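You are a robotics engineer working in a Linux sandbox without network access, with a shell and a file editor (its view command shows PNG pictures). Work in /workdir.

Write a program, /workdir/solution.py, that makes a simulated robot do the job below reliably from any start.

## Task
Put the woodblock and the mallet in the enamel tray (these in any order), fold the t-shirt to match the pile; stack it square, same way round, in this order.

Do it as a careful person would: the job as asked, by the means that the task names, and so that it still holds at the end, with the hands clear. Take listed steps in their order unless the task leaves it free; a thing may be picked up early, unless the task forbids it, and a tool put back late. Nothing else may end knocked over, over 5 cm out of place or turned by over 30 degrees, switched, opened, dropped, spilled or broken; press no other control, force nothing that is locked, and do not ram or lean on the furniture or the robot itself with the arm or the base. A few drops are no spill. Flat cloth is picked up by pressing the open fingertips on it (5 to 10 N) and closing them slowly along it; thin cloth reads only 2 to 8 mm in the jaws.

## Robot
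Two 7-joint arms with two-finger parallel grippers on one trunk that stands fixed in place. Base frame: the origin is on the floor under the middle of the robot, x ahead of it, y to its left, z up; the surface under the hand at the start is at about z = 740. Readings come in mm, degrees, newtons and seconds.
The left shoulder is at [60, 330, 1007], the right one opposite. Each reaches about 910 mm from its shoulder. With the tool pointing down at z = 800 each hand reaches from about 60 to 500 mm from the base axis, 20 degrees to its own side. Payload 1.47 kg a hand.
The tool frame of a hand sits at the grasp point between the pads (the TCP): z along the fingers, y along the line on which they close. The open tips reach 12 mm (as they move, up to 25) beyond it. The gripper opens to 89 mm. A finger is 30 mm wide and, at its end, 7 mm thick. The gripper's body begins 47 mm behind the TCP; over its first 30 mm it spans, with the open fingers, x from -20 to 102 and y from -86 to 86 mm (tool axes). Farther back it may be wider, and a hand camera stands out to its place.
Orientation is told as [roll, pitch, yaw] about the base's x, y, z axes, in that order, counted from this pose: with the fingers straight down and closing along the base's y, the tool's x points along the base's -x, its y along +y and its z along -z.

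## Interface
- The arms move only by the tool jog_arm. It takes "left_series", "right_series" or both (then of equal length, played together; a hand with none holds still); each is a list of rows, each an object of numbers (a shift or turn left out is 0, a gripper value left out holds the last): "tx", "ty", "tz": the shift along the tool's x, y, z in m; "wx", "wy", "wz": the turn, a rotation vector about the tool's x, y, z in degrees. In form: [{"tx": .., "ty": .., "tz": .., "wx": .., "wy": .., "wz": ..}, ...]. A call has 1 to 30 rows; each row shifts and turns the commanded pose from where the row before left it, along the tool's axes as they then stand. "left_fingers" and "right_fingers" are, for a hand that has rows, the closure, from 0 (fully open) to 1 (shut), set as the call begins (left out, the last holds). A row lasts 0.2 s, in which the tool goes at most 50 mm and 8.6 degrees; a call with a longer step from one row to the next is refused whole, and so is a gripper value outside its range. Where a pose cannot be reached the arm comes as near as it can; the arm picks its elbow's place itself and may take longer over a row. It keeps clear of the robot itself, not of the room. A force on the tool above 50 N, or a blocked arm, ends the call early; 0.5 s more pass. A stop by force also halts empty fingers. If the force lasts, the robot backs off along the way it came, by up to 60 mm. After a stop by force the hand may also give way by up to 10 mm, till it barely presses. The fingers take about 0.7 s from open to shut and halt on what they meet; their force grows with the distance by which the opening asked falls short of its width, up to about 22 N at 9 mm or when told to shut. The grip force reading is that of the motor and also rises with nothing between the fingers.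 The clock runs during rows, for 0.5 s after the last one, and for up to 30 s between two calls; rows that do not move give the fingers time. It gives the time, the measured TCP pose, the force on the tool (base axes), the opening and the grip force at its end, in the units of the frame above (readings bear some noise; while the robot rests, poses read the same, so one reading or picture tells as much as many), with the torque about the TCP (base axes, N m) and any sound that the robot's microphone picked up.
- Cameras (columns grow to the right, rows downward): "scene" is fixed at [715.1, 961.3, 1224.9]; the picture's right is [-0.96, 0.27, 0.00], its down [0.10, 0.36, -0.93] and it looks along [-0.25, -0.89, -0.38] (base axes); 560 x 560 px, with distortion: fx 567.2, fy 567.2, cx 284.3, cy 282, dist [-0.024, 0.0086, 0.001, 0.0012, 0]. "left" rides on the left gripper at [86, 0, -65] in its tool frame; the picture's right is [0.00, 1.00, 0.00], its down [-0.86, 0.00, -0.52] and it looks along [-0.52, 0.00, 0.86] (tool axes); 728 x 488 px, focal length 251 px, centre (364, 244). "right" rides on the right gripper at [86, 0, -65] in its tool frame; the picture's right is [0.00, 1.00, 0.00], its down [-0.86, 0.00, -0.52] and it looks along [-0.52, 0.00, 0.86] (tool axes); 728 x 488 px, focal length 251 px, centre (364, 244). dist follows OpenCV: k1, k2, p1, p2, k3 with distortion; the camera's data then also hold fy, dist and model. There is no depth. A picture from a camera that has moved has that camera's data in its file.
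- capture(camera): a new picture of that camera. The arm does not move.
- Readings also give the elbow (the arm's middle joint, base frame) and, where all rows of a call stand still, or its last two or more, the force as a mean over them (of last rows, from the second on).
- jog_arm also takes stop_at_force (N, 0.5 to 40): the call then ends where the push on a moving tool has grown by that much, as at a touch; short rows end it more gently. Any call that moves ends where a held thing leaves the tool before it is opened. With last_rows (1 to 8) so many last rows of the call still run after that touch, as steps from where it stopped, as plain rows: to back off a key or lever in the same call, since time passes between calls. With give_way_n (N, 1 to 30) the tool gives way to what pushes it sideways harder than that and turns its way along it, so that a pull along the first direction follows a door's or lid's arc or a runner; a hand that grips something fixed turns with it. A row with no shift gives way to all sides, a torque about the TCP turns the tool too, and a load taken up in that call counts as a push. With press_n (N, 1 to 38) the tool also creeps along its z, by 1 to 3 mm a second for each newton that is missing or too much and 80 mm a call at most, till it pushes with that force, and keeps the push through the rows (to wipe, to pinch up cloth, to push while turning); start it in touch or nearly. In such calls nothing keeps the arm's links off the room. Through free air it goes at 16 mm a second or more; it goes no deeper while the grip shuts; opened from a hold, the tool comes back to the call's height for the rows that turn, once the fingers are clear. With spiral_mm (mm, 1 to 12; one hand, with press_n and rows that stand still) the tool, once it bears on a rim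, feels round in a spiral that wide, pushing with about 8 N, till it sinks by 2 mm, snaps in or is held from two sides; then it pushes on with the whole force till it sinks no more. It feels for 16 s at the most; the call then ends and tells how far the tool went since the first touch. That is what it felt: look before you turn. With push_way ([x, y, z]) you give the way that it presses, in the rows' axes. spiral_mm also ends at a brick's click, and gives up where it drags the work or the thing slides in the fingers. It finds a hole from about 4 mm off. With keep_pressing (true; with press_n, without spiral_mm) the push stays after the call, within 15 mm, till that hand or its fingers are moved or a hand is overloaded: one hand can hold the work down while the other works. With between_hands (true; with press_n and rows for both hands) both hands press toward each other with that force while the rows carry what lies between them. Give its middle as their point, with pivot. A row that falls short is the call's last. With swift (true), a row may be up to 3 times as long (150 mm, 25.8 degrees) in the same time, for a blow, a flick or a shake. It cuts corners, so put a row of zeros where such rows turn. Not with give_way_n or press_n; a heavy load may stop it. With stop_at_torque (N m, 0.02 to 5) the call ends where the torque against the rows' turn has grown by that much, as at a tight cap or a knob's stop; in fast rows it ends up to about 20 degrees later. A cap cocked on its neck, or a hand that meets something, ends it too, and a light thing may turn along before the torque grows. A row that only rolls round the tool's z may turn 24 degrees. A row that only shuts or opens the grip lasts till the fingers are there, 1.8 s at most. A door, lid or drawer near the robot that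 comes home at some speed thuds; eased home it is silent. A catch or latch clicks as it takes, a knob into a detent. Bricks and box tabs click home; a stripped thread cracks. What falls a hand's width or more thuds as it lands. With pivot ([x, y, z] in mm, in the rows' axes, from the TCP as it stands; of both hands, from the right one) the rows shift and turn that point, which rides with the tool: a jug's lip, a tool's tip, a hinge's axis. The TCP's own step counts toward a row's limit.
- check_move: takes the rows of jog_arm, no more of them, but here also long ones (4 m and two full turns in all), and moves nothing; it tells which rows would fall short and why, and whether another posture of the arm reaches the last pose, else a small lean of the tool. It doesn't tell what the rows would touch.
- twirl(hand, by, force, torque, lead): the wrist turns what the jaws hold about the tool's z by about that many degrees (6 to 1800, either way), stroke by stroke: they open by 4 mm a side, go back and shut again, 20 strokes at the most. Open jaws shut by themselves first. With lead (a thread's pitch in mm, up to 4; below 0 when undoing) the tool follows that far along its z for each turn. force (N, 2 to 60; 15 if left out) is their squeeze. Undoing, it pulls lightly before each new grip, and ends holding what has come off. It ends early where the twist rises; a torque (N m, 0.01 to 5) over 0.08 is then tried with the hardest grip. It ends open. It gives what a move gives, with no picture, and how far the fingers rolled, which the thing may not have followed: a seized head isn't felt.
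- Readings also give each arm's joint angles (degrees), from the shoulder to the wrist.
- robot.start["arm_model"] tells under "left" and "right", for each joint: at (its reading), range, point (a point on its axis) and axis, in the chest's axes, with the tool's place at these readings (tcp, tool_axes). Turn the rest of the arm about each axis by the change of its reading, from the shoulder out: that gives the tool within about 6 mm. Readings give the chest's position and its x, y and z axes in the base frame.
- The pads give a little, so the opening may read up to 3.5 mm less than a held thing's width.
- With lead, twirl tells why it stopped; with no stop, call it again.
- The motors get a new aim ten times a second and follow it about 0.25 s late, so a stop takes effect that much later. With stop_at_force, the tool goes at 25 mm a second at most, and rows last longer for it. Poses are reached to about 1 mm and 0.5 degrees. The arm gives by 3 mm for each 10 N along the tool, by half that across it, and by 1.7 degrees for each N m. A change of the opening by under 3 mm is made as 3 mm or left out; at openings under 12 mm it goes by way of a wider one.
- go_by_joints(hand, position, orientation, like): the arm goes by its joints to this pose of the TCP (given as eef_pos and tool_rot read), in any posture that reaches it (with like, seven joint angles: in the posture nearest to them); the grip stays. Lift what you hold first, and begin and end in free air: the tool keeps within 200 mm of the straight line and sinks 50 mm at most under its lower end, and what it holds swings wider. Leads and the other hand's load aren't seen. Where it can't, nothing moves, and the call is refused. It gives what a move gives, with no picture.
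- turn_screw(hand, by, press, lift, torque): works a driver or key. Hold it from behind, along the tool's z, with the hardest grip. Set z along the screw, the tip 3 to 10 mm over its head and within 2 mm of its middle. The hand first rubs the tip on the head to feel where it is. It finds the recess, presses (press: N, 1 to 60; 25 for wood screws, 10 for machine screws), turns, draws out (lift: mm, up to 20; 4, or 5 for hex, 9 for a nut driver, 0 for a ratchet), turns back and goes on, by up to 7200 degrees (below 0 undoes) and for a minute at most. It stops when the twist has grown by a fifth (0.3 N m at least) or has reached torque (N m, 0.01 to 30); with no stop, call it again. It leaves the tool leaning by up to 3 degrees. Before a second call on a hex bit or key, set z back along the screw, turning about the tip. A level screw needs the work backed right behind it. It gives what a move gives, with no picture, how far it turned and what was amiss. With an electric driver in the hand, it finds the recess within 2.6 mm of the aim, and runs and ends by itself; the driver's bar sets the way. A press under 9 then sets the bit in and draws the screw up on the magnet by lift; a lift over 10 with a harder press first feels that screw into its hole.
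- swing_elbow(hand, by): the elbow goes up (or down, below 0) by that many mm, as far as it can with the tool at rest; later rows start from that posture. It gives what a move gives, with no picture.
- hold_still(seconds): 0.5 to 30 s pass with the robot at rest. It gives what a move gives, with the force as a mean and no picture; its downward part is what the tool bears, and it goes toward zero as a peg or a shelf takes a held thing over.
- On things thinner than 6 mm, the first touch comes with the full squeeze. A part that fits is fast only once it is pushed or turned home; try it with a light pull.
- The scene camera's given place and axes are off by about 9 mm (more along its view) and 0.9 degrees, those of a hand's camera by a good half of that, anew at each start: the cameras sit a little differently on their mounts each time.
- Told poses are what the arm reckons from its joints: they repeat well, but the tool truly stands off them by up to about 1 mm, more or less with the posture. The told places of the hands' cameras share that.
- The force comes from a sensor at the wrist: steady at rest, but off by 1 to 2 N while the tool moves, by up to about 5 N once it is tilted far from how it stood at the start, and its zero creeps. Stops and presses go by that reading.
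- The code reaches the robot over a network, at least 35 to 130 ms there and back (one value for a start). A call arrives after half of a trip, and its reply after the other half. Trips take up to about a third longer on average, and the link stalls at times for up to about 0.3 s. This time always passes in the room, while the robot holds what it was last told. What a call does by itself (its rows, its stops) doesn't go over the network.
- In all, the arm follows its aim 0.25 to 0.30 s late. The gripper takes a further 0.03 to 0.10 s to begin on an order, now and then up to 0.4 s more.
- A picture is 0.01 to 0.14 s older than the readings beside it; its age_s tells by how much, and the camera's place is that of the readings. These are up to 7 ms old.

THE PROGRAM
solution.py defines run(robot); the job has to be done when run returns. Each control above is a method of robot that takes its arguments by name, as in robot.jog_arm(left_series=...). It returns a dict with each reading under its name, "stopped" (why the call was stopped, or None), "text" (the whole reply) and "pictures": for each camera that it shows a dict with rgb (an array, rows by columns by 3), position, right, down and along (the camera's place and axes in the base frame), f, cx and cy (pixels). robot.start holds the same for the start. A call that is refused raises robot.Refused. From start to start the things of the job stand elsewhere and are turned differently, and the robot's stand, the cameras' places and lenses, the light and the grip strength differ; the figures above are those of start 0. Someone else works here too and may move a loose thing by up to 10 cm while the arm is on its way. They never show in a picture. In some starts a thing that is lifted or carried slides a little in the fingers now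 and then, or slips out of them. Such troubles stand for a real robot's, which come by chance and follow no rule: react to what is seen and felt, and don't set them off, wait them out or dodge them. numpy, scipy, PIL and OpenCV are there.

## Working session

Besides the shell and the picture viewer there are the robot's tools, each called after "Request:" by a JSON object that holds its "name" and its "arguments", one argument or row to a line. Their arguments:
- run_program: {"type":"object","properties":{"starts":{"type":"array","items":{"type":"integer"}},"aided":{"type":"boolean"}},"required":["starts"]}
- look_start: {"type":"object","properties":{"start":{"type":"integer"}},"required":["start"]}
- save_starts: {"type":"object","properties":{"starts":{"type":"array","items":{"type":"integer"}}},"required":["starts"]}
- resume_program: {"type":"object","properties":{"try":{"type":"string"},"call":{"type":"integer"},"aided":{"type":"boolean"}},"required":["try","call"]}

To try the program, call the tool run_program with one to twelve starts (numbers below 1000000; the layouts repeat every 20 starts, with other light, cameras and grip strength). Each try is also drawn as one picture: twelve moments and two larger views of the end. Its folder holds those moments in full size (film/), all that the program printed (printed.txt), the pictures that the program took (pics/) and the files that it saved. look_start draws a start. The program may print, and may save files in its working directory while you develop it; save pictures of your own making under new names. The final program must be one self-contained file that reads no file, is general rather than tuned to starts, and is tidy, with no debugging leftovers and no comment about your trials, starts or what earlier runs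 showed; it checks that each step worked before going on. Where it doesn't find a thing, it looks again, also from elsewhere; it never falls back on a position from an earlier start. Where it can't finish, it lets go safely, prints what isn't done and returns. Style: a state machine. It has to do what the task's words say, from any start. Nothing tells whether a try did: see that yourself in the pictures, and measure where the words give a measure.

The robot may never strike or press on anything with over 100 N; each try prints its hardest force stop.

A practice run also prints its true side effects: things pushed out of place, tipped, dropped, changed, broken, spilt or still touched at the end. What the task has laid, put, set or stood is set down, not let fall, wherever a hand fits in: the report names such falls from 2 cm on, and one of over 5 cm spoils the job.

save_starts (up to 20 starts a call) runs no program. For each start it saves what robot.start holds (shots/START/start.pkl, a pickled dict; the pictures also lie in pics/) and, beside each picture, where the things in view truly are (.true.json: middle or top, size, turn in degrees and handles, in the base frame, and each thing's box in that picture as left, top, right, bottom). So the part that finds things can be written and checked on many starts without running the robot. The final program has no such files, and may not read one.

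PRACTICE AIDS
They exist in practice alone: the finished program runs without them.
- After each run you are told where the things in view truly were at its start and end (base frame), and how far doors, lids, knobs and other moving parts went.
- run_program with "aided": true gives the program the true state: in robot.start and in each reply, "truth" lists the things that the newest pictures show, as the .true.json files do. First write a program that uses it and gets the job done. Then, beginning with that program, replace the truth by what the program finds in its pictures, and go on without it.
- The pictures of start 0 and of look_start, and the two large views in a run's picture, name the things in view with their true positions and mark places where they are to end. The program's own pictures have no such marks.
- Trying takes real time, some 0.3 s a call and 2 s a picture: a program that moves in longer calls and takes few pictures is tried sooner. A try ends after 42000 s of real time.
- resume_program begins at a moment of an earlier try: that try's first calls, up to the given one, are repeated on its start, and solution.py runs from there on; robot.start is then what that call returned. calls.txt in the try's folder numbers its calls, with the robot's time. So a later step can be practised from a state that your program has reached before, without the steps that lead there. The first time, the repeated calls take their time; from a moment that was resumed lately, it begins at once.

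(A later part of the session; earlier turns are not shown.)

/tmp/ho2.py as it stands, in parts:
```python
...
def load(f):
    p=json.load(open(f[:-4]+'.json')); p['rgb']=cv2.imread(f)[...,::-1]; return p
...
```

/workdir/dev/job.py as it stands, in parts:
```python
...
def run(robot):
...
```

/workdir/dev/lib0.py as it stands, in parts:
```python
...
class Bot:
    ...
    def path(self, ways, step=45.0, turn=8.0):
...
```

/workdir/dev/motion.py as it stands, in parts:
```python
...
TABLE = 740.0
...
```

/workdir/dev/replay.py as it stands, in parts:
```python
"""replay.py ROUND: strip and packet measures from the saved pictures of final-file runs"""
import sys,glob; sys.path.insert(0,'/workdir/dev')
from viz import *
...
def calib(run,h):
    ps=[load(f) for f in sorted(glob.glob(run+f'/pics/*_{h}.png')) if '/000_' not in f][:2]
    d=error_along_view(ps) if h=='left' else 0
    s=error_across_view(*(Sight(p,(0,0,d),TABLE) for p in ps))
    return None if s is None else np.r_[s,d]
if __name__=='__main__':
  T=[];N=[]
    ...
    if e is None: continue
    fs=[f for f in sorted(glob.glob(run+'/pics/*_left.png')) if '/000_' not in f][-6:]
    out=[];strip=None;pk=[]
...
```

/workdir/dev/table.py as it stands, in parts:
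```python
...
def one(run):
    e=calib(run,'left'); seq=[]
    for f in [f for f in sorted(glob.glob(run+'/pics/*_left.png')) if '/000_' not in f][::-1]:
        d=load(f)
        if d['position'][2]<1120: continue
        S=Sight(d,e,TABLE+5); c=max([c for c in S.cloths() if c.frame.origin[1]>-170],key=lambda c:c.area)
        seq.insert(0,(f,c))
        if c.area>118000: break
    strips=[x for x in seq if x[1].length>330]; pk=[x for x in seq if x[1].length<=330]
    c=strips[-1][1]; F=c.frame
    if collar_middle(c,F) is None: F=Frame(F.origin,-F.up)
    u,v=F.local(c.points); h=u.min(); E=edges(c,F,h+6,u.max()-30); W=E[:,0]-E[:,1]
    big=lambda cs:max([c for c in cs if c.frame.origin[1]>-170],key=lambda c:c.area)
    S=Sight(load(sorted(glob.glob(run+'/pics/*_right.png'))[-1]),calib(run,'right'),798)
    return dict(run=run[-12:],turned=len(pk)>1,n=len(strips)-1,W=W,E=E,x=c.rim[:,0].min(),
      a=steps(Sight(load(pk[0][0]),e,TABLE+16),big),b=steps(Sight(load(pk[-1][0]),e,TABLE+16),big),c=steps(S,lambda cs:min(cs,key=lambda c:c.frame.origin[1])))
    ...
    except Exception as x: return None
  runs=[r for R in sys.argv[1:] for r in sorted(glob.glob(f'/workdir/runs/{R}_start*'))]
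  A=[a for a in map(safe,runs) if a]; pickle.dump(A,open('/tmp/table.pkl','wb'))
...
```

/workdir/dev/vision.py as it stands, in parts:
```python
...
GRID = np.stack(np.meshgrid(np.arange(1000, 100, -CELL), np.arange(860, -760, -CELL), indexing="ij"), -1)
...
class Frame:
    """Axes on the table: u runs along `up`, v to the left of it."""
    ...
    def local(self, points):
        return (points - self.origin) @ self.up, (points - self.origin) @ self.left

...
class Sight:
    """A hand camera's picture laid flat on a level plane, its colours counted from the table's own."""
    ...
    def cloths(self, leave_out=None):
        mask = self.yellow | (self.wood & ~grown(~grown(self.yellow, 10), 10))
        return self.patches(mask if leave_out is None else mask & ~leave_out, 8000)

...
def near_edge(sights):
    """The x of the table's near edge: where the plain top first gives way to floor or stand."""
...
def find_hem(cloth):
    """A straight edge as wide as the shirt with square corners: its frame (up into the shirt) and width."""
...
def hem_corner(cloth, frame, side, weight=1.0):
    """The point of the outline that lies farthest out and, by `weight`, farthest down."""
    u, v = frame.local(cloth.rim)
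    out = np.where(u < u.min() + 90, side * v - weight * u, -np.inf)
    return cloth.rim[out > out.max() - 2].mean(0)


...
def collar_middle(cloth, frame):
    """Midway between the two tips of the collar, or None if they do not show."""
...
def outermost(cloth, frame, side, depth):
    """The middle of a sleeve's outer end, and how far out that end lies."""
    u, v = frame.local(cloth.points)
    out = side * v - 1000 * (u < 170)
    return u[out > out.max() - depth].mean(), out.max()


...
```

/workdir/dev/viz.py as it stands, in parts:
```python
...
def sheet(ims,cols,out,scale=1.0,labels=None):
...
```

```bash
cd /workdir; cat > dev/sides.py <<'E'
"""sides.py ROUNDS: edge profiles of each side after every side fold -> /tmp/sides.pkl"""
import sys,glob,pickle,os; sys.path.insert(0,'/workdir/dev')
from replay import *
LV=np.array([15,45,75,105,135,165,200,240,280,320,360])
def one(run):
    e=calib(run,'left'); seq=[]
    for f in [f for f in sorted(glob.glob(run+'/pics/*_left.png')) if '/000_' not in f][::-1]:
        d=load(f)
        if d['position'][2]<1120: continue
        S=Sight(d,e,TABLE+5); c=max([c for c in S.cloths() if c.frame.origin[1]>-170],key=lambda c:c.area)
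        seq.insert(0,(f,c))
        if c.area>118000: break
    strips=[x for x in seq if x[1].length>330]
    c=strips[0][1]; F,hw=find_hem(c); col=collar_middle(c,F); F=Frame(F.origin,col-F.origin); L=F.local(col)[0]
    out=[]; touched=set()
    for k,(f,c) in enumerate(strips):
        col=collar_middle(c,F)
        if k and col is not None:
            cs={s:hem_corner(c,F,s) for s in (1,-1)}
            un=[s for s in cs if outermost(c,F,s,24)[1]>160]
            hem=cs[un[0]]-un[0]*hw/2*F.left if un else col-L*F.up
            F=Frame(hem,col-hem); L=np.linalg.norm(col-hem)
        u,v=F.local(c.points)
        P=np.array([[v[abs(u-l)<4].max()+1 if (abs(u-l)<4).any() else np.nan for l in LV],[-v[abs(u-l)<4].min()+1 if (abs(u-l)<4).any() else np.nan for l in LV]])
        out.append(dict(f=f,P=P,tip=[s*F.local(hem_corner(c,F,s,0.4))[1] for s in (1,-1)],sl=[outermost(c,F,s,24) for s in (1,-1)],left=F.left[1]))
    return dict(run=run[-12:].replace('start',''),st=out)
if __name__=='__main__':
  A=[]
  for R in sys.argv[1:]:
    for r in sorted(glob.glob(f'/workdir/runs/{R}_start*')):
      try: A.append(one(r))
      except Exception as x: print(r[-12:],repr(x)[:50])
  pickle.dump(A,open('/tmp/sides.pkl','wb'))
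E
python3 dev/sides.py 013 014 017 020 021
cat > /tmp/s2.py <<'E'
import pickle,numpy as np
A=pickle.load(open('/tmp/sides.pkl','rb'))
I=lambda x:' '.join(f'{k:3.0f}' for k in x)
G={}
for a in A:
  st=a['st']
  for s in (0,1):
    k=next((i for i,x in enumerate(st) if x['sl'][s][1]<140),None)
    if k is None: continue
    hand='L' if (st[0]['left']>0)==(s==0) else 'R'
    t=st[k]['tip'][s]; g='open' if t>135 else 'carried'
    G.setdefault((g,hand,'T' if st[0]['left']>0 else 'D'),[]).append(np.r_[st[-1]['P'][s],t,st[k-1]['sl'][s]])
    if g=='carried': print(a['run'],hand,'T' if st[0]['left']>0 else 'D','sleeve',I(st[k-1]['sl'][s]),'| after',I(st[k]['P'][s][:7]),'| end',I(st[-1]['P'][s]))
for k,v in sorted(G.items()): v=np.array(v); print(k,len(v),I(np.nanmean(v,0)),'sd',I(np.nanstd(v,0)))
E
python3 /tmp/s2.py
```

```text
017_start154 IndexError('list index out of range')
013_121 R T sleeve 282 221 | after 124 132 121 101  91  88  88 | end  87  91  92  92  94  93  91  90  90  89  91
013_126 R T sleeve 277 219 | after  96  95  94  95  93  92  91 | end  96  95  94  95  93  92  91  90  89  88  88
013_127 L T sleeve 296 209 | after 132 125 120 115 108 104  95 | end  67  74  84  91  94  95  95  94  93  90  89
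013_129 L T sleeve 290 208 | after 120 115 112 109 104  99  95 | end 109 109 113 112 112 110 109 105 101 102 100
014_133 R T sleeve 292 225 | after 103 102 100  98  97  95  94 | end 103 102 100  98  97  95  94  94  93  91  92
014_134 R T sleeve 274 216 | after 102 100 100 100 100  97  95 | end 102 100 100 100 100  97  95  95  95  95  96
014_135 L D sleeve 288 210 | after 113 110 108 107 103 102 101 | end 112 111 112 112 109 108 105 102 100 101 101
014_136 R T sleeve 280 220 | after 112 109 104 102 101  99  96 | end 112 115 116 116 113 109 104 101  96  97  98
014_137 L T sleeve 305 196 | after 129 123 117 111 105 101  95 | end  99 103 106 108 112 112 112 106 100  97  93
014_137 R T sleeve 277 223 | after 102 100  97  95  93  93  93 | end  95  95  94  96  96  94  90  92  92  91  91
014_138 R D sleeve 289 198 | after 124 118 114 110 104  99  91 | end  92  92  90  92  92  91  85  87  89  91  89
014_139 R T sleeve 283 223 | after 100  98  96  90  88  88  87 | end 106 108 104 102 100  98  97  93  93  91  93
014_140 L T sleeve 299 201 | after 121 116 114 109 102  95  96 | end  89  95  97 100 102 102 102  97  95  93  91
014_140 R T sleeve 290 220 | after 103 101  99  98  98  94  92 | end 103 101  99  98  98  94  92  93  91  91  91
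014_141 L T sleeve 288 210 | after 124 134 109 103 103 100  98 | end  81  88  90  93  96  96  99  99  99 101  99
014_141 R T sleeve 276 222 | after 107 106 104 101 101  96  96 | end 103 103 106 105 103 100  96  94  90  89  89
014_143 L T sleeve 295 200 | after 131 125 120 114 107 104  96 | end 101 102 101 105 106 106 105 102  99  98  98
014_146 R T sleeve 286 220 | after 113 110 106 103 101 100  98 | end  86  93 101 104 104 103  99  98  97  95  96
017_150 R D sleeve 292 201 | after 127 121 114 108 103  94  88 | end  86  90  91  95  94  93  91  88  85  84  83
017_153 L T sleeve 296 199 | after 120 118 113 108 106 103  98 | end  86  90  93  99 105 105 103  97  95  90  88
017_156 L T sleeve 298 198 | after 130 124 119 113 108 102  97 | end  93  98  98 103 105 106 106 101  97  94  91
017_156 R T sleeve 281 217 | after 103 101 100  97  95  94  94 | end 103 101 100  97  95  94  94  93  93  92  97
017_159 R T sleeve 284 220 | after 107 104 101  99  98  95  93 | end 109 106 109 111 108 103  99  94  94  94  93
017_164 R D sleeve 289 198 | after 120 116 111 106 101  99  88 | end  89  93  96  99  98  96  93  90  89  94  93
020_161 L T sleeve 312 199 | after 120 115 112 109 108 105 102 | end  98 101 105 107 108 108 108 103  99  96  94
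020_163 L T sleeve 304 201 | after 131 125 122 119 114 111 105 | end  99 103 105 110 114 116 115 111 109 106 106
020_163 R T sleeve 281 214 | after 103 101 100  98  96  96  95 | end 103 101 100  98  96  96  95  91  92  92  92
020_165 R D sleeve 286 203 | after 124 117 111 107 100  92  81 | end 102 105 107 107 102  96  85  83  82  83  81
020_165 L D sleeve 275 211 | after 104 103 101 102 100  98  97 | end  90  95  97  98  98  98  99  97  98 101 103
020_166 L T sleeve 293 202 | after 130 116 113 109 106 104 101 | end  87  94  96  99 103 103 104 100  95  98  98
020_167 R T sleeve 283 218 | after 110 109 104 101 100  98  95 | end 106 105 106 105 104 102  97  95  92  94  94
020_168 R D sleeve 293 201 | after 122 124 108 104 101  93  89 | end  93  93  95  97  96  96  94  92  88  89  87
020_169 L T sleeve 292 203 | after 136 127 121 114 107 102  93 | end  89  93  96  98 100 100 100  96  92  89  85
020_174 R T sleeve 297 212 | after 102  99  98  96  93  90  89 | end 102  99  98  96  93  90  89  90  90  89  92
021_182 R T sleeve 285 226 | after 104 137 132 116  94  85  83 | end  78  80  82  83  83  84  84  84  83  77  81
021_184 R D sleeve 295 199 | after 118 115 111 105 101  97  89 | end  94  95  97  99  99  95  87  87  87  86  86
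021_186 R T sleeve 286 221 | after 130 130 113  97  94  92  91 | end 100 101 101  99  98  94  95  93  92  92  91
021_187 L T sleeve 287 198 | after 133 126 122 115 108 103  96 | end  91  94  96 100 106 108 106 104 102 103 103
021_187 R T sleeve 287 221 | after 103 102 100 100  96  94  92 | end 103 102 100 100  96  94  92  94  90  93  93
021_188 R D sleeve 298 192 | after 118 112 110 108 102  96  88 | end  93  93  97  99 101  99  95  89  89  87  87
021_189 R T sleeve 291 224 | after 123 137 125 105  93  91  91 | end  79  81  83  89  91  91  91  93  91  93  91
021_190 R D sleeve 286 204 | after 117 110 106 104 100  93  85 | end  93  96  98  98  96  91  83  85  86  88  86
021_190 L D sleeve 285 218 | after 104 103 101 101  99  96  94 | end  91  98 106 110 108 105 103 101  98  96  97
021_191 L T sleeve 300 200 | after 130 125 118 113 106 101  92 | end  86  90  93  95  99 100 100  95  93  88  86
021_192 R T sleeve 274 226 | after 106 103 101  99  99  96  93 | end 103 103 105 107 104 100  97  93  90  92  93
('carried', 'L', 'D') 3  98 101 105 106 105 104 102 100  99  99 100 108 283 213 sd  10   7   6   6   5   4   3   2   1   2   3   5   6   4
('carried', 'L', 'T') 14  91  95  98 101 104 105 105 101  98  96  94 127 297 202 sd  10   8   7   6   6   6   5   5   4   5   6   6   7   4
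('carried', 'R', 'D') 8  93  95  96  98  97  95  89  88  87  88  86 122 291 200 sd   4   4   5   4   3   2   4   3   2   3   3   5   4   4
('carried', 'R', 'T') 20  99  99 100 100  98  96  94  93  92  91  92 110 283 220 sd   9   8   8   7   6   6   4   3   3   4   4  12   6   4
('open', 'L', 'D') 14  89  92  95  98  99 100 100 100  99  99  98 145 288 212 sd   6   5   4   4   4   3   2   2   2   2   3   4   6   7
('open', 'L', 'T') 28  82  87  90  92  94  96  96  96  94  94  92 146 298 195 sd   9   7   7   5   5   4   3   3   3   4   4   5   7  21
('open', 'R', 'D') 9  89  90  91  91  92  91  89  87  86  86  85 142 294 201 sd   5   5   4   4   4   4   3   4   4   4   5   3   4   7
('open', 'R', 'T') 22  84  84  87  89  90  91  92  91  92  92  91 143 287 218 sd   6   6   5   4   4   4   3   3   3   3   3   4   6   3
```

```bash
cd /workdir; cat runs/021_start182/printed.txt; ls runs/021_start182/pics/*.png | xargs -n1 basename | tr '\n' ' '; python3 - <<'E'
import sys,glob; sys.path.insert(0,'/workdir/dev')
from viz import *
fs=sorted(glob.glob('/workdir/runs/021_start182/pics/*_left.png'))
fs=[f for f in fs if 95<int(f.split('/')[-1][:3])<160]
sheet([load(f)['rgb'] for f in fs],4,'/tmp/seq.png',0.5,labels=[f.split('/')[-1][:3]+str(np.round(load(f)['position'])) for f in fs])
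E
```

```text
the mallet has slid in the fingers
inspect: a thing is nowhere to be seen
done
000_left.png 000_right.png 000_scene.png 005_left.png 006_right.png 010_left.png 011_right.png 015_left.png 018_left.png 023_left.png 025_left.png 027_left.png 038_left.png 041_left.png 046_left.png 048_left.png 050_left.png 052_left.png 061_left.png 064_left.png 069_left.png 071_left.png 073_left.png 075_left.png 078_left.png 080_left.png 082_left.png 084_left.png 093_left.png 097_right.png 100_left.png 112_right.png 121_left.png 138_left.png 140_left.png 142_left.png 144_left.png 147_left.png 149_left.png 151_left.png 157_left.png 168_left.png 179_left.png 192_left.png 204_left.png 218_left.png 227_left.png 231_right.png 249_right.png 
```

View /tmp/seq.png

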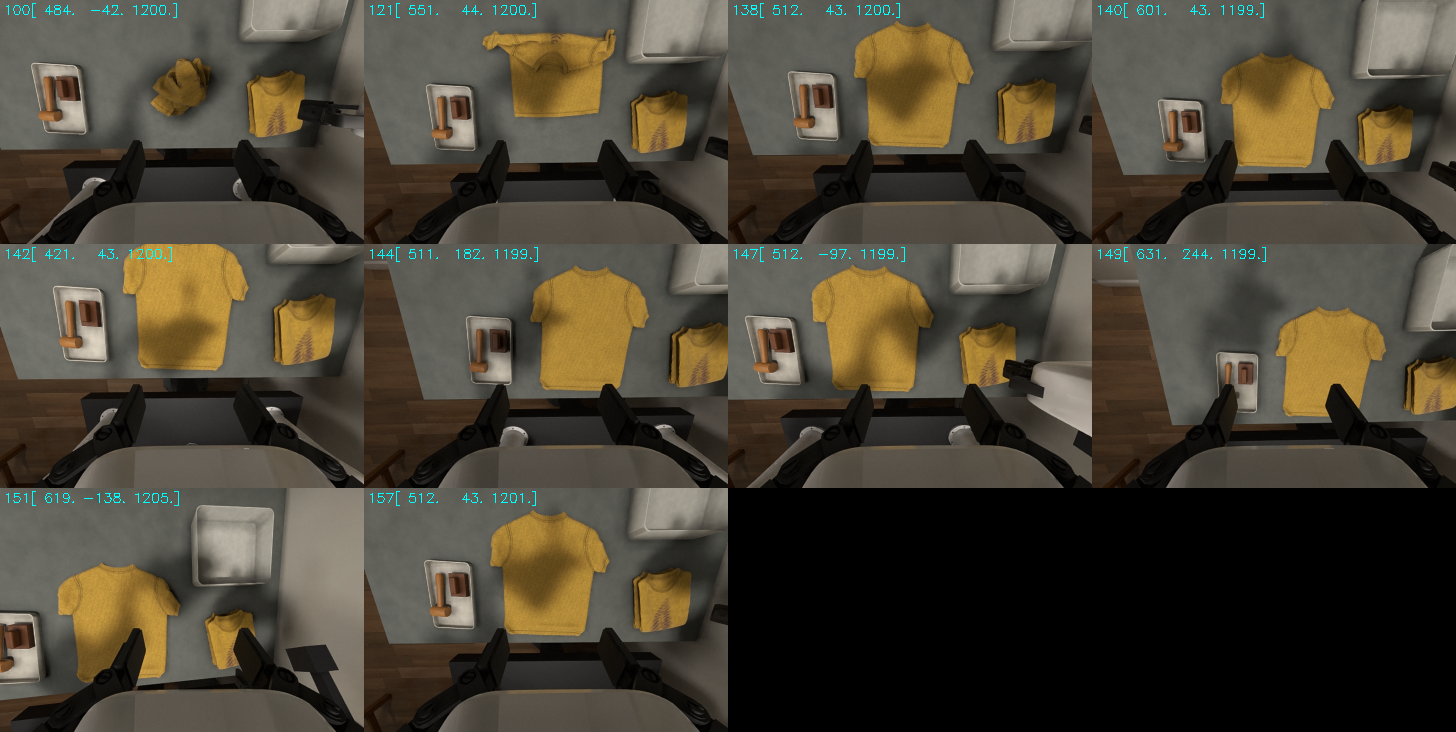

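```bash
cd /workdir; python3 - <<'E'
import sys,glob; sys.path.insert(0,'/workdir/dev')
from replay import *
run='/workdir/runs/021_start182'; e=calib(run,'left'); print(e)
T=[]
for n in (138,140,142,144,147,157):
    d=load(f'{run}/pics/{n:03d}_left.png'); S=Sight(d,e,TABLE+5)
    cs=S.cloths(); print(n,[(int(c.area),c.whole,c.rim[:,0].min()) for c in cs])
    im=np.dstack([S.yellow*200+S.wood*55,S.yellow*200,S.hidden*255]).astype(np.uint8)[60:420,230:600]; T.append(im)
sheet(T,3,'/tmp/seq.png')
import pickle
A=pickle.load(open('/tmp/table.pkl','rb'))
E
```

```text
[  2.77883913   6.50215757 -13.252     ]
138 [(43372, True, np.float64(304.0)), (138676, False, np.float64(286.0))]
140 [(43920, True, np.float64(300.0)), (138596, False, np.float64(286.0))]
142 [(43036, True, np.float64(308.0)), (135120, False, np.float64(286.0))]
144 [(43188, False, np.float64(304.0)), (135416, False, np.float64(290.0))]
147 [(39192, False, np.float64(308.0)), (139956, False, np.float64(286.0))]
157 [(43604, True, np.float64(304.0)), (138708, True, np.float64(286.0))]
```

View /tmp/seq.png

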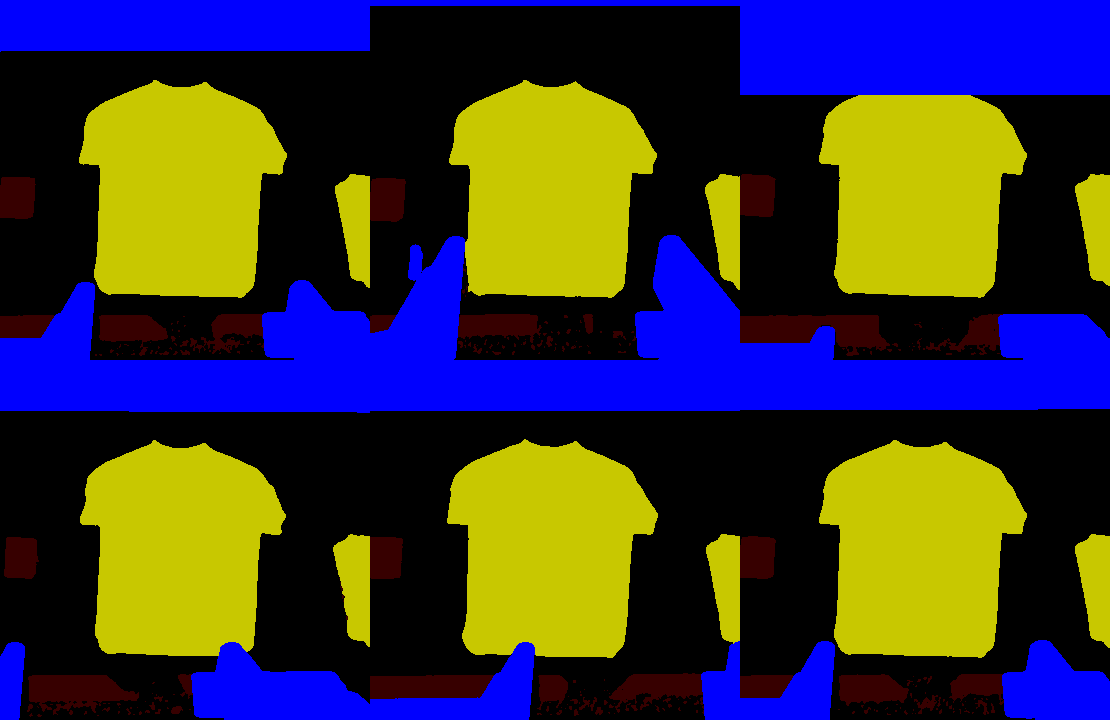

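```bash
cd /workdir; cat > /tmp/m.py <<'E'
import sys,glob,pickle; sys.path.insert(0,'/workdir/dev')
from replay import *
A=pickle.load(open('/tmp/sides.pkl','rb')); B={a['run'].replace('start',''):a for a in pickle.load(open('/tmp/table.pkl','rb'))}
rows=[]
for a in A:
    if not a['run'].startswith(('020','021','017')): continue
    f=a['st'][0]['f']; run=f.split('/pics')[0]; e=calib(run,'left'); d=load(f); S=Sight(d,e,TABLE+5)
    c=max([c for c in S.cloths() if c.frame.origin[1]>-170],key=lambda c:c.area)
    D=cv2.distanceTransform((~S.hidden).astype(np.uint8),cv2.DIST_L2,3)*2
    near=D[c.mask&(GRID[...,0]<c.frame.origin[0])].min(); far=D[c.mask&(GRID[...,0]>c.frame.origin[0])].min()
    ps=[load(x) for x in sorted(glob.glob(run+'/pics/*_left.png')) if '/000_' not in x][1]
    edge=near_edge([Sight(ps,e,TABLE)])
    print(a['run'],'T' if a['st'][0]['left']>0 else 'D','edge',edge,'x',c.rim[:,0].min(),c.rim[:,0].max(),'eye',round(d['position'][0]),'margins',round(near),round(far))
E
python3 /tmp/m.py | sort -k2,2 -k4,4
```

```text
020_165 D edge 202.0 x 298.0 734.0 eye 510 margins 87 34
021_188 D edge 202.0 x 298.0 734.0 eye 511 margins 76 40
017_158 D edge 204.0 x 298.0 734.0 eye 510 margins 92 36
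020_168 D edge 204.0 x 300.0 738.0 eye 510 margins 82 29
021_185 D edge 204.0 x 302.0 736.0 eye 511 margins 74 29
017_155 D edge 252.0 x 300.0 736.0 eye 510 margins 89 46
020_170 D edge 252.0 x 298.0 732.0 eye 511 margins 61 44
017_150 D edge 254.0 x 300.0 734.0 eye 511 margins 84 42
021_190 D edge 254.0 x 300.0 736.0 eye 511 margins 93 23
017_164 D edge 304.0 x 334.0 766.0 eye 541 margins 59 40
021_184 D edge 304.0 x 326.0 764.0 eye 535 margins 72 23
017_151 T edge 202.0 x 290.0 728.0 eye 511 margins 57 50
021_186 T edge 202.0 x 292.0 730.0 eye 510 margins 90 36
021_187 T edge 202.0 x 292.0 726.0 eye 510 margins 48 50
021_191 T edge 202.0 x 288.0 728.0 eye 510 margins 54 48
020_166 T edge 204.0 x 292.0 726.0 eye 510 margins 59 44
020_167 T edge 204.0 x 288.0 724.0 eye 510 margins 74 46
017_156 T edge 252.0 x 290.0 728.0 eye 510 margins 50 38
020_162 T edge 252.0 x 290.0 726.0 eye 510 margins 47 34
021_192 T edge 252.0 x 292.0 728.0 eye 510 margins 52 44
017_152 T edge 254.0 x 292.0 728.0 eye 510 margins 53 46
017_153 T edge 254.0 x 290.0 726.0 eye 511 margins 54 40
017_157 T edge 254.0 x 290.0 726.0 eye 510 margins 49 48
017_159 T edge 254.0 x 286.0 724.0 eye 510 margins 44 52
020_161 T edge 254.0 x 290.0 726.0 eye 511 margins 48 55
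020_163 T edge 254.0 x 288.0 726.0 eye 510 margins 49 38
020_172 T edge 254.0 x 290.0 728.0 eye 511 margins 46 48
021_181 T edge 254.0 x 290.0 726.0 eye 511 margins 53 38
021_182 T edge 254.0 x 286.0 720.0 eye 512 margins 7 59
021_183 T edge 254.0 x 292.0 726.0 eye 511 margins 49 50
020_169 T edge 302.0 x 320.0 760.0 eye 542 margins 37 55
020_174 T edge 302.0 x 316.0 754.0 eye 537 margins 29 53
021_189 T edge 302.0 x 316.0 752.0 eye 535 margins 35 36
017_160 T edge 304.0 x 316.0 752.0 eye 538 margins 29 52
020_180 T edge 304.0 x 314.0 750.0 eye 536 margins 27 52
```

```bash
cd /workdir; cat dev/ed.py dev/build.sh dev/final.py dev/devlog.py; sed -n 1,113p dev/mock3.py | head -120
```

```text
class Ed:
    def __init__(s,path): s.path=path; s.s=open(path).read()
    def rep(s,a,b,n=1):
        assert s.s.count(a)==n,(s.s.count(a),a); s.s=s.s.replace(a,b)
    def swap(s,start,end,new):
        i=s.s.index(start); j=s.s.index(end,i) if end else len(s.s); s.s=s.s[:i]+new+s.s[j:]
    def save(s): open(s.path,'w').write(s.s)
cd /workdir; cat dev/devlog.py dev/motion.py dev/vision.py dev/job.py > solution.py
"""builds the tidy solution.py"""
import re
HEAD='''"""Puts the mallet and the woodblock in the tray, folds the t-shirt and stacks it on its pile.

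The job is a state machine (class Job). Its states, in their usual order:

    survey                                  calibrate the hand cameras, find the table and the cloth
    check_tools, put_away                   until both tools have been set down in the tray
    choose_lane                             pick the free strip of table to fold on
    inspect, open_by_tips, lay_by_hem       until the shirt lies flat on its face
    fold_sleeve, fold_corner, check_sides   until it is a straight strip
    fold_half, check_packet, turn_round     until it lies folded, its collar pointing as the pile's does
    stack, check_stack                      lay it on the pile and look at the result

After a mishap the hands let go, and the machine goes on from the last state that looked.
Lengths are in mm, angles in degrees and forces in N; places are in the base frame.
"""
'''
s=HEAD+''.join(open(f'/workdir/dev/{n}.py').read().rstrip('\n')+'\n' for n in('motion','vision','job'))
s='\n'.join(l for l in s.split('\n') if not l.endswith('#DEV'))
s=s.replace('except self.robot.Refused as refusal:','except self.robot.Refused:')
s=re.sub(r'\n{4,}','\n\n\n',s)
open('/workdir/solution.py','w').write(s)
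import time
T0 = time.time()
TRUTH = {}
robot_layout = []


def log(*a):
    with open("dev.log", "a") as f:
        print(*a, file=f)


def say(a, tag):
    r = a.last
    log(f"[{time.time()-T0:5.0f}|{r['time']:5.1f}] {tag:9s}", *[f"{h[0]}:{np.round(a.measured(h)).astype(int).tolist()} F{np.round(a.force(h)).astype(int).tolist()} w{a.width(h)} e{np.round(r[h+'_elbow'][1:]).astype(int).tolist()}".replace(", ", ",") for h in HANDS])


def told(r, tag):
    for t in r.get("truth", []):
        TRUTH[t["name"] + ("0" if "folded" in t["name"] and t["centre"][2] < 760 else "")] = t
        if t["name"] == "yellow t-shirt" and tag:
            log("   truth", tag, "own", str(np.array(t["own_corners"] + [t["neck"]]).astype(int).tolist()).replace(", ", ","), "top", t["top_z"], "rect", str(np.array(t["corners"])[:, :2].astype(int).tolist()).replace(", ", ","))


MALLETS = {0: (620, 209), 1: (529, 252), 2: (609, 206), 3: (475, 303), 4: (636, 159), 5: (525, 239), 6: (545, 320), 7: (466, 239), 8: (512, 154), 9: (573, 206), 10: (578, 264), 11: (419, 262), 12: (623, 343), 13: (495, 261), 14: (651, 172), 15: (486, 243), 16: (524, 305), 17: (494, 291), 18: (478, 352), 19: (563, 204)}


class Counting:
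    def __init__(self, robot):
        self.robot, self.start, self.Refused, self.n, self.tag = robot, robot.start, robot.Refused, 0, ""

    def __getattr__(self, name):
        def call(**k):
            self.n += 1
            return getattr(self.robot, name)(**k)
        return call

    def enter(self, state):
        log("==", state)
        self.tag = dict(check_sides="sides", check_packet="packet", check_stack="end", choose_lane="pile", stack="pile").get(state, state)

    def capture(self, camera, tag=None):
        self.n += 1
        tag = tag or self.tag
        r = self.robot.capture(camera=camera)
        log(f"   pic {self.n} {camera} {tag}")
        told(r, tag if tag == "pat" or camera != "scene" and tag in ("inspect", "sides", "packet", "end") else "")
        return r

    snap = capture


def layout():
    if "mallet" not in TRUTH:
        return None
    return min(MALLETS, key=lambda k: np.linalg.norm(np.array(MALLETS[k]) - TRUTH["mallet"]["centre"][:2]))


"""Scripted flat world + simulated arms: catches Python errors, reach, wall and arm-arm clearance."""
import sys; sys.path.insert(0,'/workdir/dev')
from mock2 import *
import mock2
def fk(m,q):
    R=np.eye(3); t=np.array([0,0,1007.]); P=[];A=[]
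    for a,p,ax,x in zip(m['at'],m['point'],m['axis'],q):
        p=R@p+t; ax=R@ax; ax=ax/np.linalg.norm(ax); P.append(p); A.append(ax)
        r=cv2.Rodrigues(ax*np.radians(x-a))[0]; R=r@R; t=r@(t-p)+p
    return R@m['tcp']+t, R@np.array(m['tool_axes']).T, np.array(P), np.array(A)
def seg(a,b,r,n=5): return [(*(a+(b-a)*t),r) for t in np.linspace(0,1,n)]
class Mock3(Mock):
    def __init__(s,n):
        try: super().__init__(n)
        except KeyError: raise
        if 'folded yellow t-shirt' not in s.T: s.T['folded yellow t-shirt']=dict(name='folded yellow t-shirt',centre=[520,-455,771],yaw=5)
        s.q={h:np.array(s.start[h+'_joint angles'],float) for h in s.p}; s.m=s.start['arm_model']
        hy=s.T['yellow t-shirt']['centre'][1]-(26 if n in (4,5,8,10,15,18) else 0); s.wall=hy-575
        s.state='';s.worst={}; s.stop=None
    def note(s,k,v,info=''):
        d=s.worst.setdefault(s.state,{})
        if k not in d or v<d[k][0]: d[k]=(v,info)
    def body(s,h):
        p,R,P,A=fk(s.m[h],s.q[h]); x,y,z=R.T; tip=p+25*z; sg=1 if h=='left' else -1
        out=A[3]*np.sign(A[3]@s.ax0[h]) if False else A[3]*s.sgn[h]
        arm=seg(P[1],P[3],60)+seg(P[3],P[3]+90*out,60,3)+seg(P[3],P[4],50,7)+seg(P[4],P[6],50,3)
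        w=s.w[h]/2+14
        grip=seg(P[6],tip-110*z,45,4)+seg(tip-92*z-w*y,tip-92*z+w*y,26)+seg(tip-130*z-30*y,tip-130*z+30*y,36,3)
        cam=seg(p+86*x-70*z-28*y,p+86*x-70*z+28*y,20,3)
        fing=seg(tip-10*z+s.w[h]/2*y,tip-60*z+w*y,12,3)+seg(tip-10*z-s.w[h]/2*y,tip-60*z-w*y,12,3)
        return np.array(arm),np.array(grip+cam),np.array(fing)
    @property
    def sgn(s):
        return {h:np.sign(s.m[h]['axis'][3][1])*(1 if h=='left' else -1) for h in s.p}
    def audit(s):
        B={h:s.body(h) for h in s.p}; a,b=(np.vstack(B[h]) for h in s.p)
        d=np.linalg.norm(a[:,None,:3]-b[:,:3],axis=2)-a[:,None,3]-b[:,3]
        info=lambda h: np.round(s.p[h]).astype(int).tolist()
        s.note('gap',d.min(),(np.unravel_index(d.argmin(),d.shape),info('left'),info('right')))
        s.note('wall',(b[:,1]-b[:,3]).min()-s.wall,(int((b[:,1]-b[:,3]).argmin()),info('right')))
        s.note('elbow',fk(s.m['right'],s.q['right'])[2][3][1]-s.wall-153,info('right'))
        for h in s.p:
            s.note('table',(B[h][1][:,2]-B[h][1][:,3]).min()-740,(h,info(h)))
            lim=np.array(s.m[h]['range']); mg=np.minimum(s.q[h]-lim[:,0],lim[:,1]-s.q[h]); s.note('joint',mg.min(),(h,int(mg.argmin())+1,info(h)))
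    def step(s,h):
        lim=np.array(s.m[h]['range']); q=s.q[h]
        for _ in range(4):
            p,R,P,A=fk(s.m[h],q); J=np.vstack([np.cross(A,p-P).T/1000,A.T]); e=np.r_[(s.p[h]-p)/1000,cv2.Rodrigues(s.R[h]@R.T)[0].ravel()]
            q=np.clip(q+np.degrees(J.T@np.linalg.solve(J@J.T+1e-5*np.eye(6),e)),lim[:,0],lim[:,1])
        s.q[h]=q; p,R,P,A=fk(s.m[h],q)
        s.note('short',-np.linalg.norm(p-s.p[h])-np.degrees(np.linalg.norm(cv2.Rodrigues(s.R[h]@R.T)[0])),(h,np.round(s.p[h]).tolist()))
        s.note('j4',q[3]-22,(h,np.round(s.p[h]).tolist()))
    def jog_arm(s,**k):
        n0=len(s.trace); r=super().jog_arm(**k); new=s.trace[n0:]
        by={h:[t for t in new if t[1]==h] for h in s.p}
        for i in range(max(map(len,by.values()))):
            for h in s.p:
                if by[h]: s.p[h],s.R[h]=by[h][i][2],by[h][i][3]; s.step(h)
            s.audit()
        if TRACE and s.state==TRACE: print('   ',[(np.round(s.p[h]).astype(int).tolist(),np.round(s.q[h]).astype(int).tolist(),np.round(fk(s.m[h],s.q[h])[2][3]).astype(int).tolist()) for h in s.p])
        return r
    def go_by_joints(s,hand,position,orientation,like):
        q0=s.q[hand].copy(); s.calls+=1
        for t in np.linspace(0,1,7)[1:]:
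            s.q[hand]=q0+(np.array(like)-q0)*t; s.p[hand]=fk(s.m[hand],s.q[hand])[0]; st=s.state; s.state+='/J'; s.audit(); s.state=st
        s.p[hand]=np.array(position); s.R[hand]=Rot.from_euler('xyz',orientation,degrees=True).as_matrix()@D; s.step(hand)
        s.t+=3; return s.reply()
    def check_move(s,**k): return {'text':'every row is in reach'}
    def reply(s):
        r=super().reply()
        for h in s.p:
            z=s.R[h][:,2]; tilt=np.abs(s.R[h][2]); w=s.w[h]
            low=s.p[h][2]+25*z[2]-(tilt[0]*15+tilt[1]*(w/2+5)-tilt[2]*(55-np.sqrt(55**2-max(0,w/2-8)**2)))
            r[h+'_wrist_force']=[0,0,max(0,(744-low)*1.2)]
            if hasattr(s,'q'): r[h+'_joint angles']=s.q[h].tolist(); r[h+'_elbow']=fk(s.m[h],s.q[h])[2][3].tolist()
        return r
LIM=dict(gap=25,wall=25,elbow=-999,table=15,joint=6,short=-2,j4=0)
def test(n,override=None):
    G={}; exec(open('/workdir/solution.py').read(),G); G['log']=lambda *a: print(*a) if VERB or str(a[0]).startswith('MISHAP') else None
    m=Mock3(n); J=G['Job']; A=n not in (4,5,8,10,15,18)
    G['PACKET_LAYERS']=3; G['print_in_view']=lambda p: 7000*A
    def put(P,o,a): return P@R2(a).T+o
    def wrap(name,fn=None):
        if not hasattr(J,name): return
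        old=getattr(J,name)
        def new(self,*a,**k):
            m.state=name
            r=old(self,*a,**k)
            if fn: fn(self)
            return r
        new.__name__=name; setattr(J,name,new)
    SP=FLAT*(0.75,1)
    def s1(j): m.shirt=[(put(SP,(j.near+145,j.lane),3) if A else put(SP,(j.near+465,j.lane),183),YEL)]
    def s2(j): m.fr=((j.near+40,j.lane),2) if A else ((j.near+468,j.lane),181); m.shirt=[(put(FLAT,*m.fr),YEL)]
    def s3(j):
        P=FLAT.copy()
        for part,side in j.folded:
            k=(P[:,1]*side>92)&((P[:,0]>100) if part=='sleeve' else (P[:,0]<100)); P[k,1]=side*(92 if part=='sleeve' else 88)
        m.shirt=[(put(P,*m.fr),YEL)]
    def s4(j):
        up=-j.frame.up if m.state=='fold_half' else np.array([1.,0]); a=np.degrees(np.arctan2(*up[::-1])); c=j.last_seen
        m.shirt=[(rect(c,a,226,184),YEL),(rect(c-50*up,a,70,40),PUR)]
    for name,fn in dict(survey=None,check_tools=None,put_away=None,choose_lane=None,inspect=None,open_by_tips=s1,lay_by_hem=s2,fold_hem=s3,check_sides=None,fold_sleeve=s3,fold_corner=s3,stroke=None,fold_half=s4,check_packet=None,turn_round=s4,stack=None,check_stack=None).items(): wrap(name,fn)
    t=time.time(); G['run'](m); print(n,'robot time',round(m.t),'calls',m.calls,'pics',m.n,'cpu',round(time.time()-t))
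    for st,d in m.worst.items():
        for k,(v,info) in d.items():
            if v<LIM[k]: print('    ',st,k,round(v),str(info).replace('np.int64',''))
    return m
VERB='-v' in sys.argv; TRACE=next((a[1:] for a in sys.argv if a[0]=='@'),None)
if __name__=='__main__':
    os.chdir('/tmp'); ov=dict(a.split('=') for a in sys.argv[1:] if '=' in a)
    for n in sys.argv[1:]:
        if n.isdigit(): test(int(n),ov)
```

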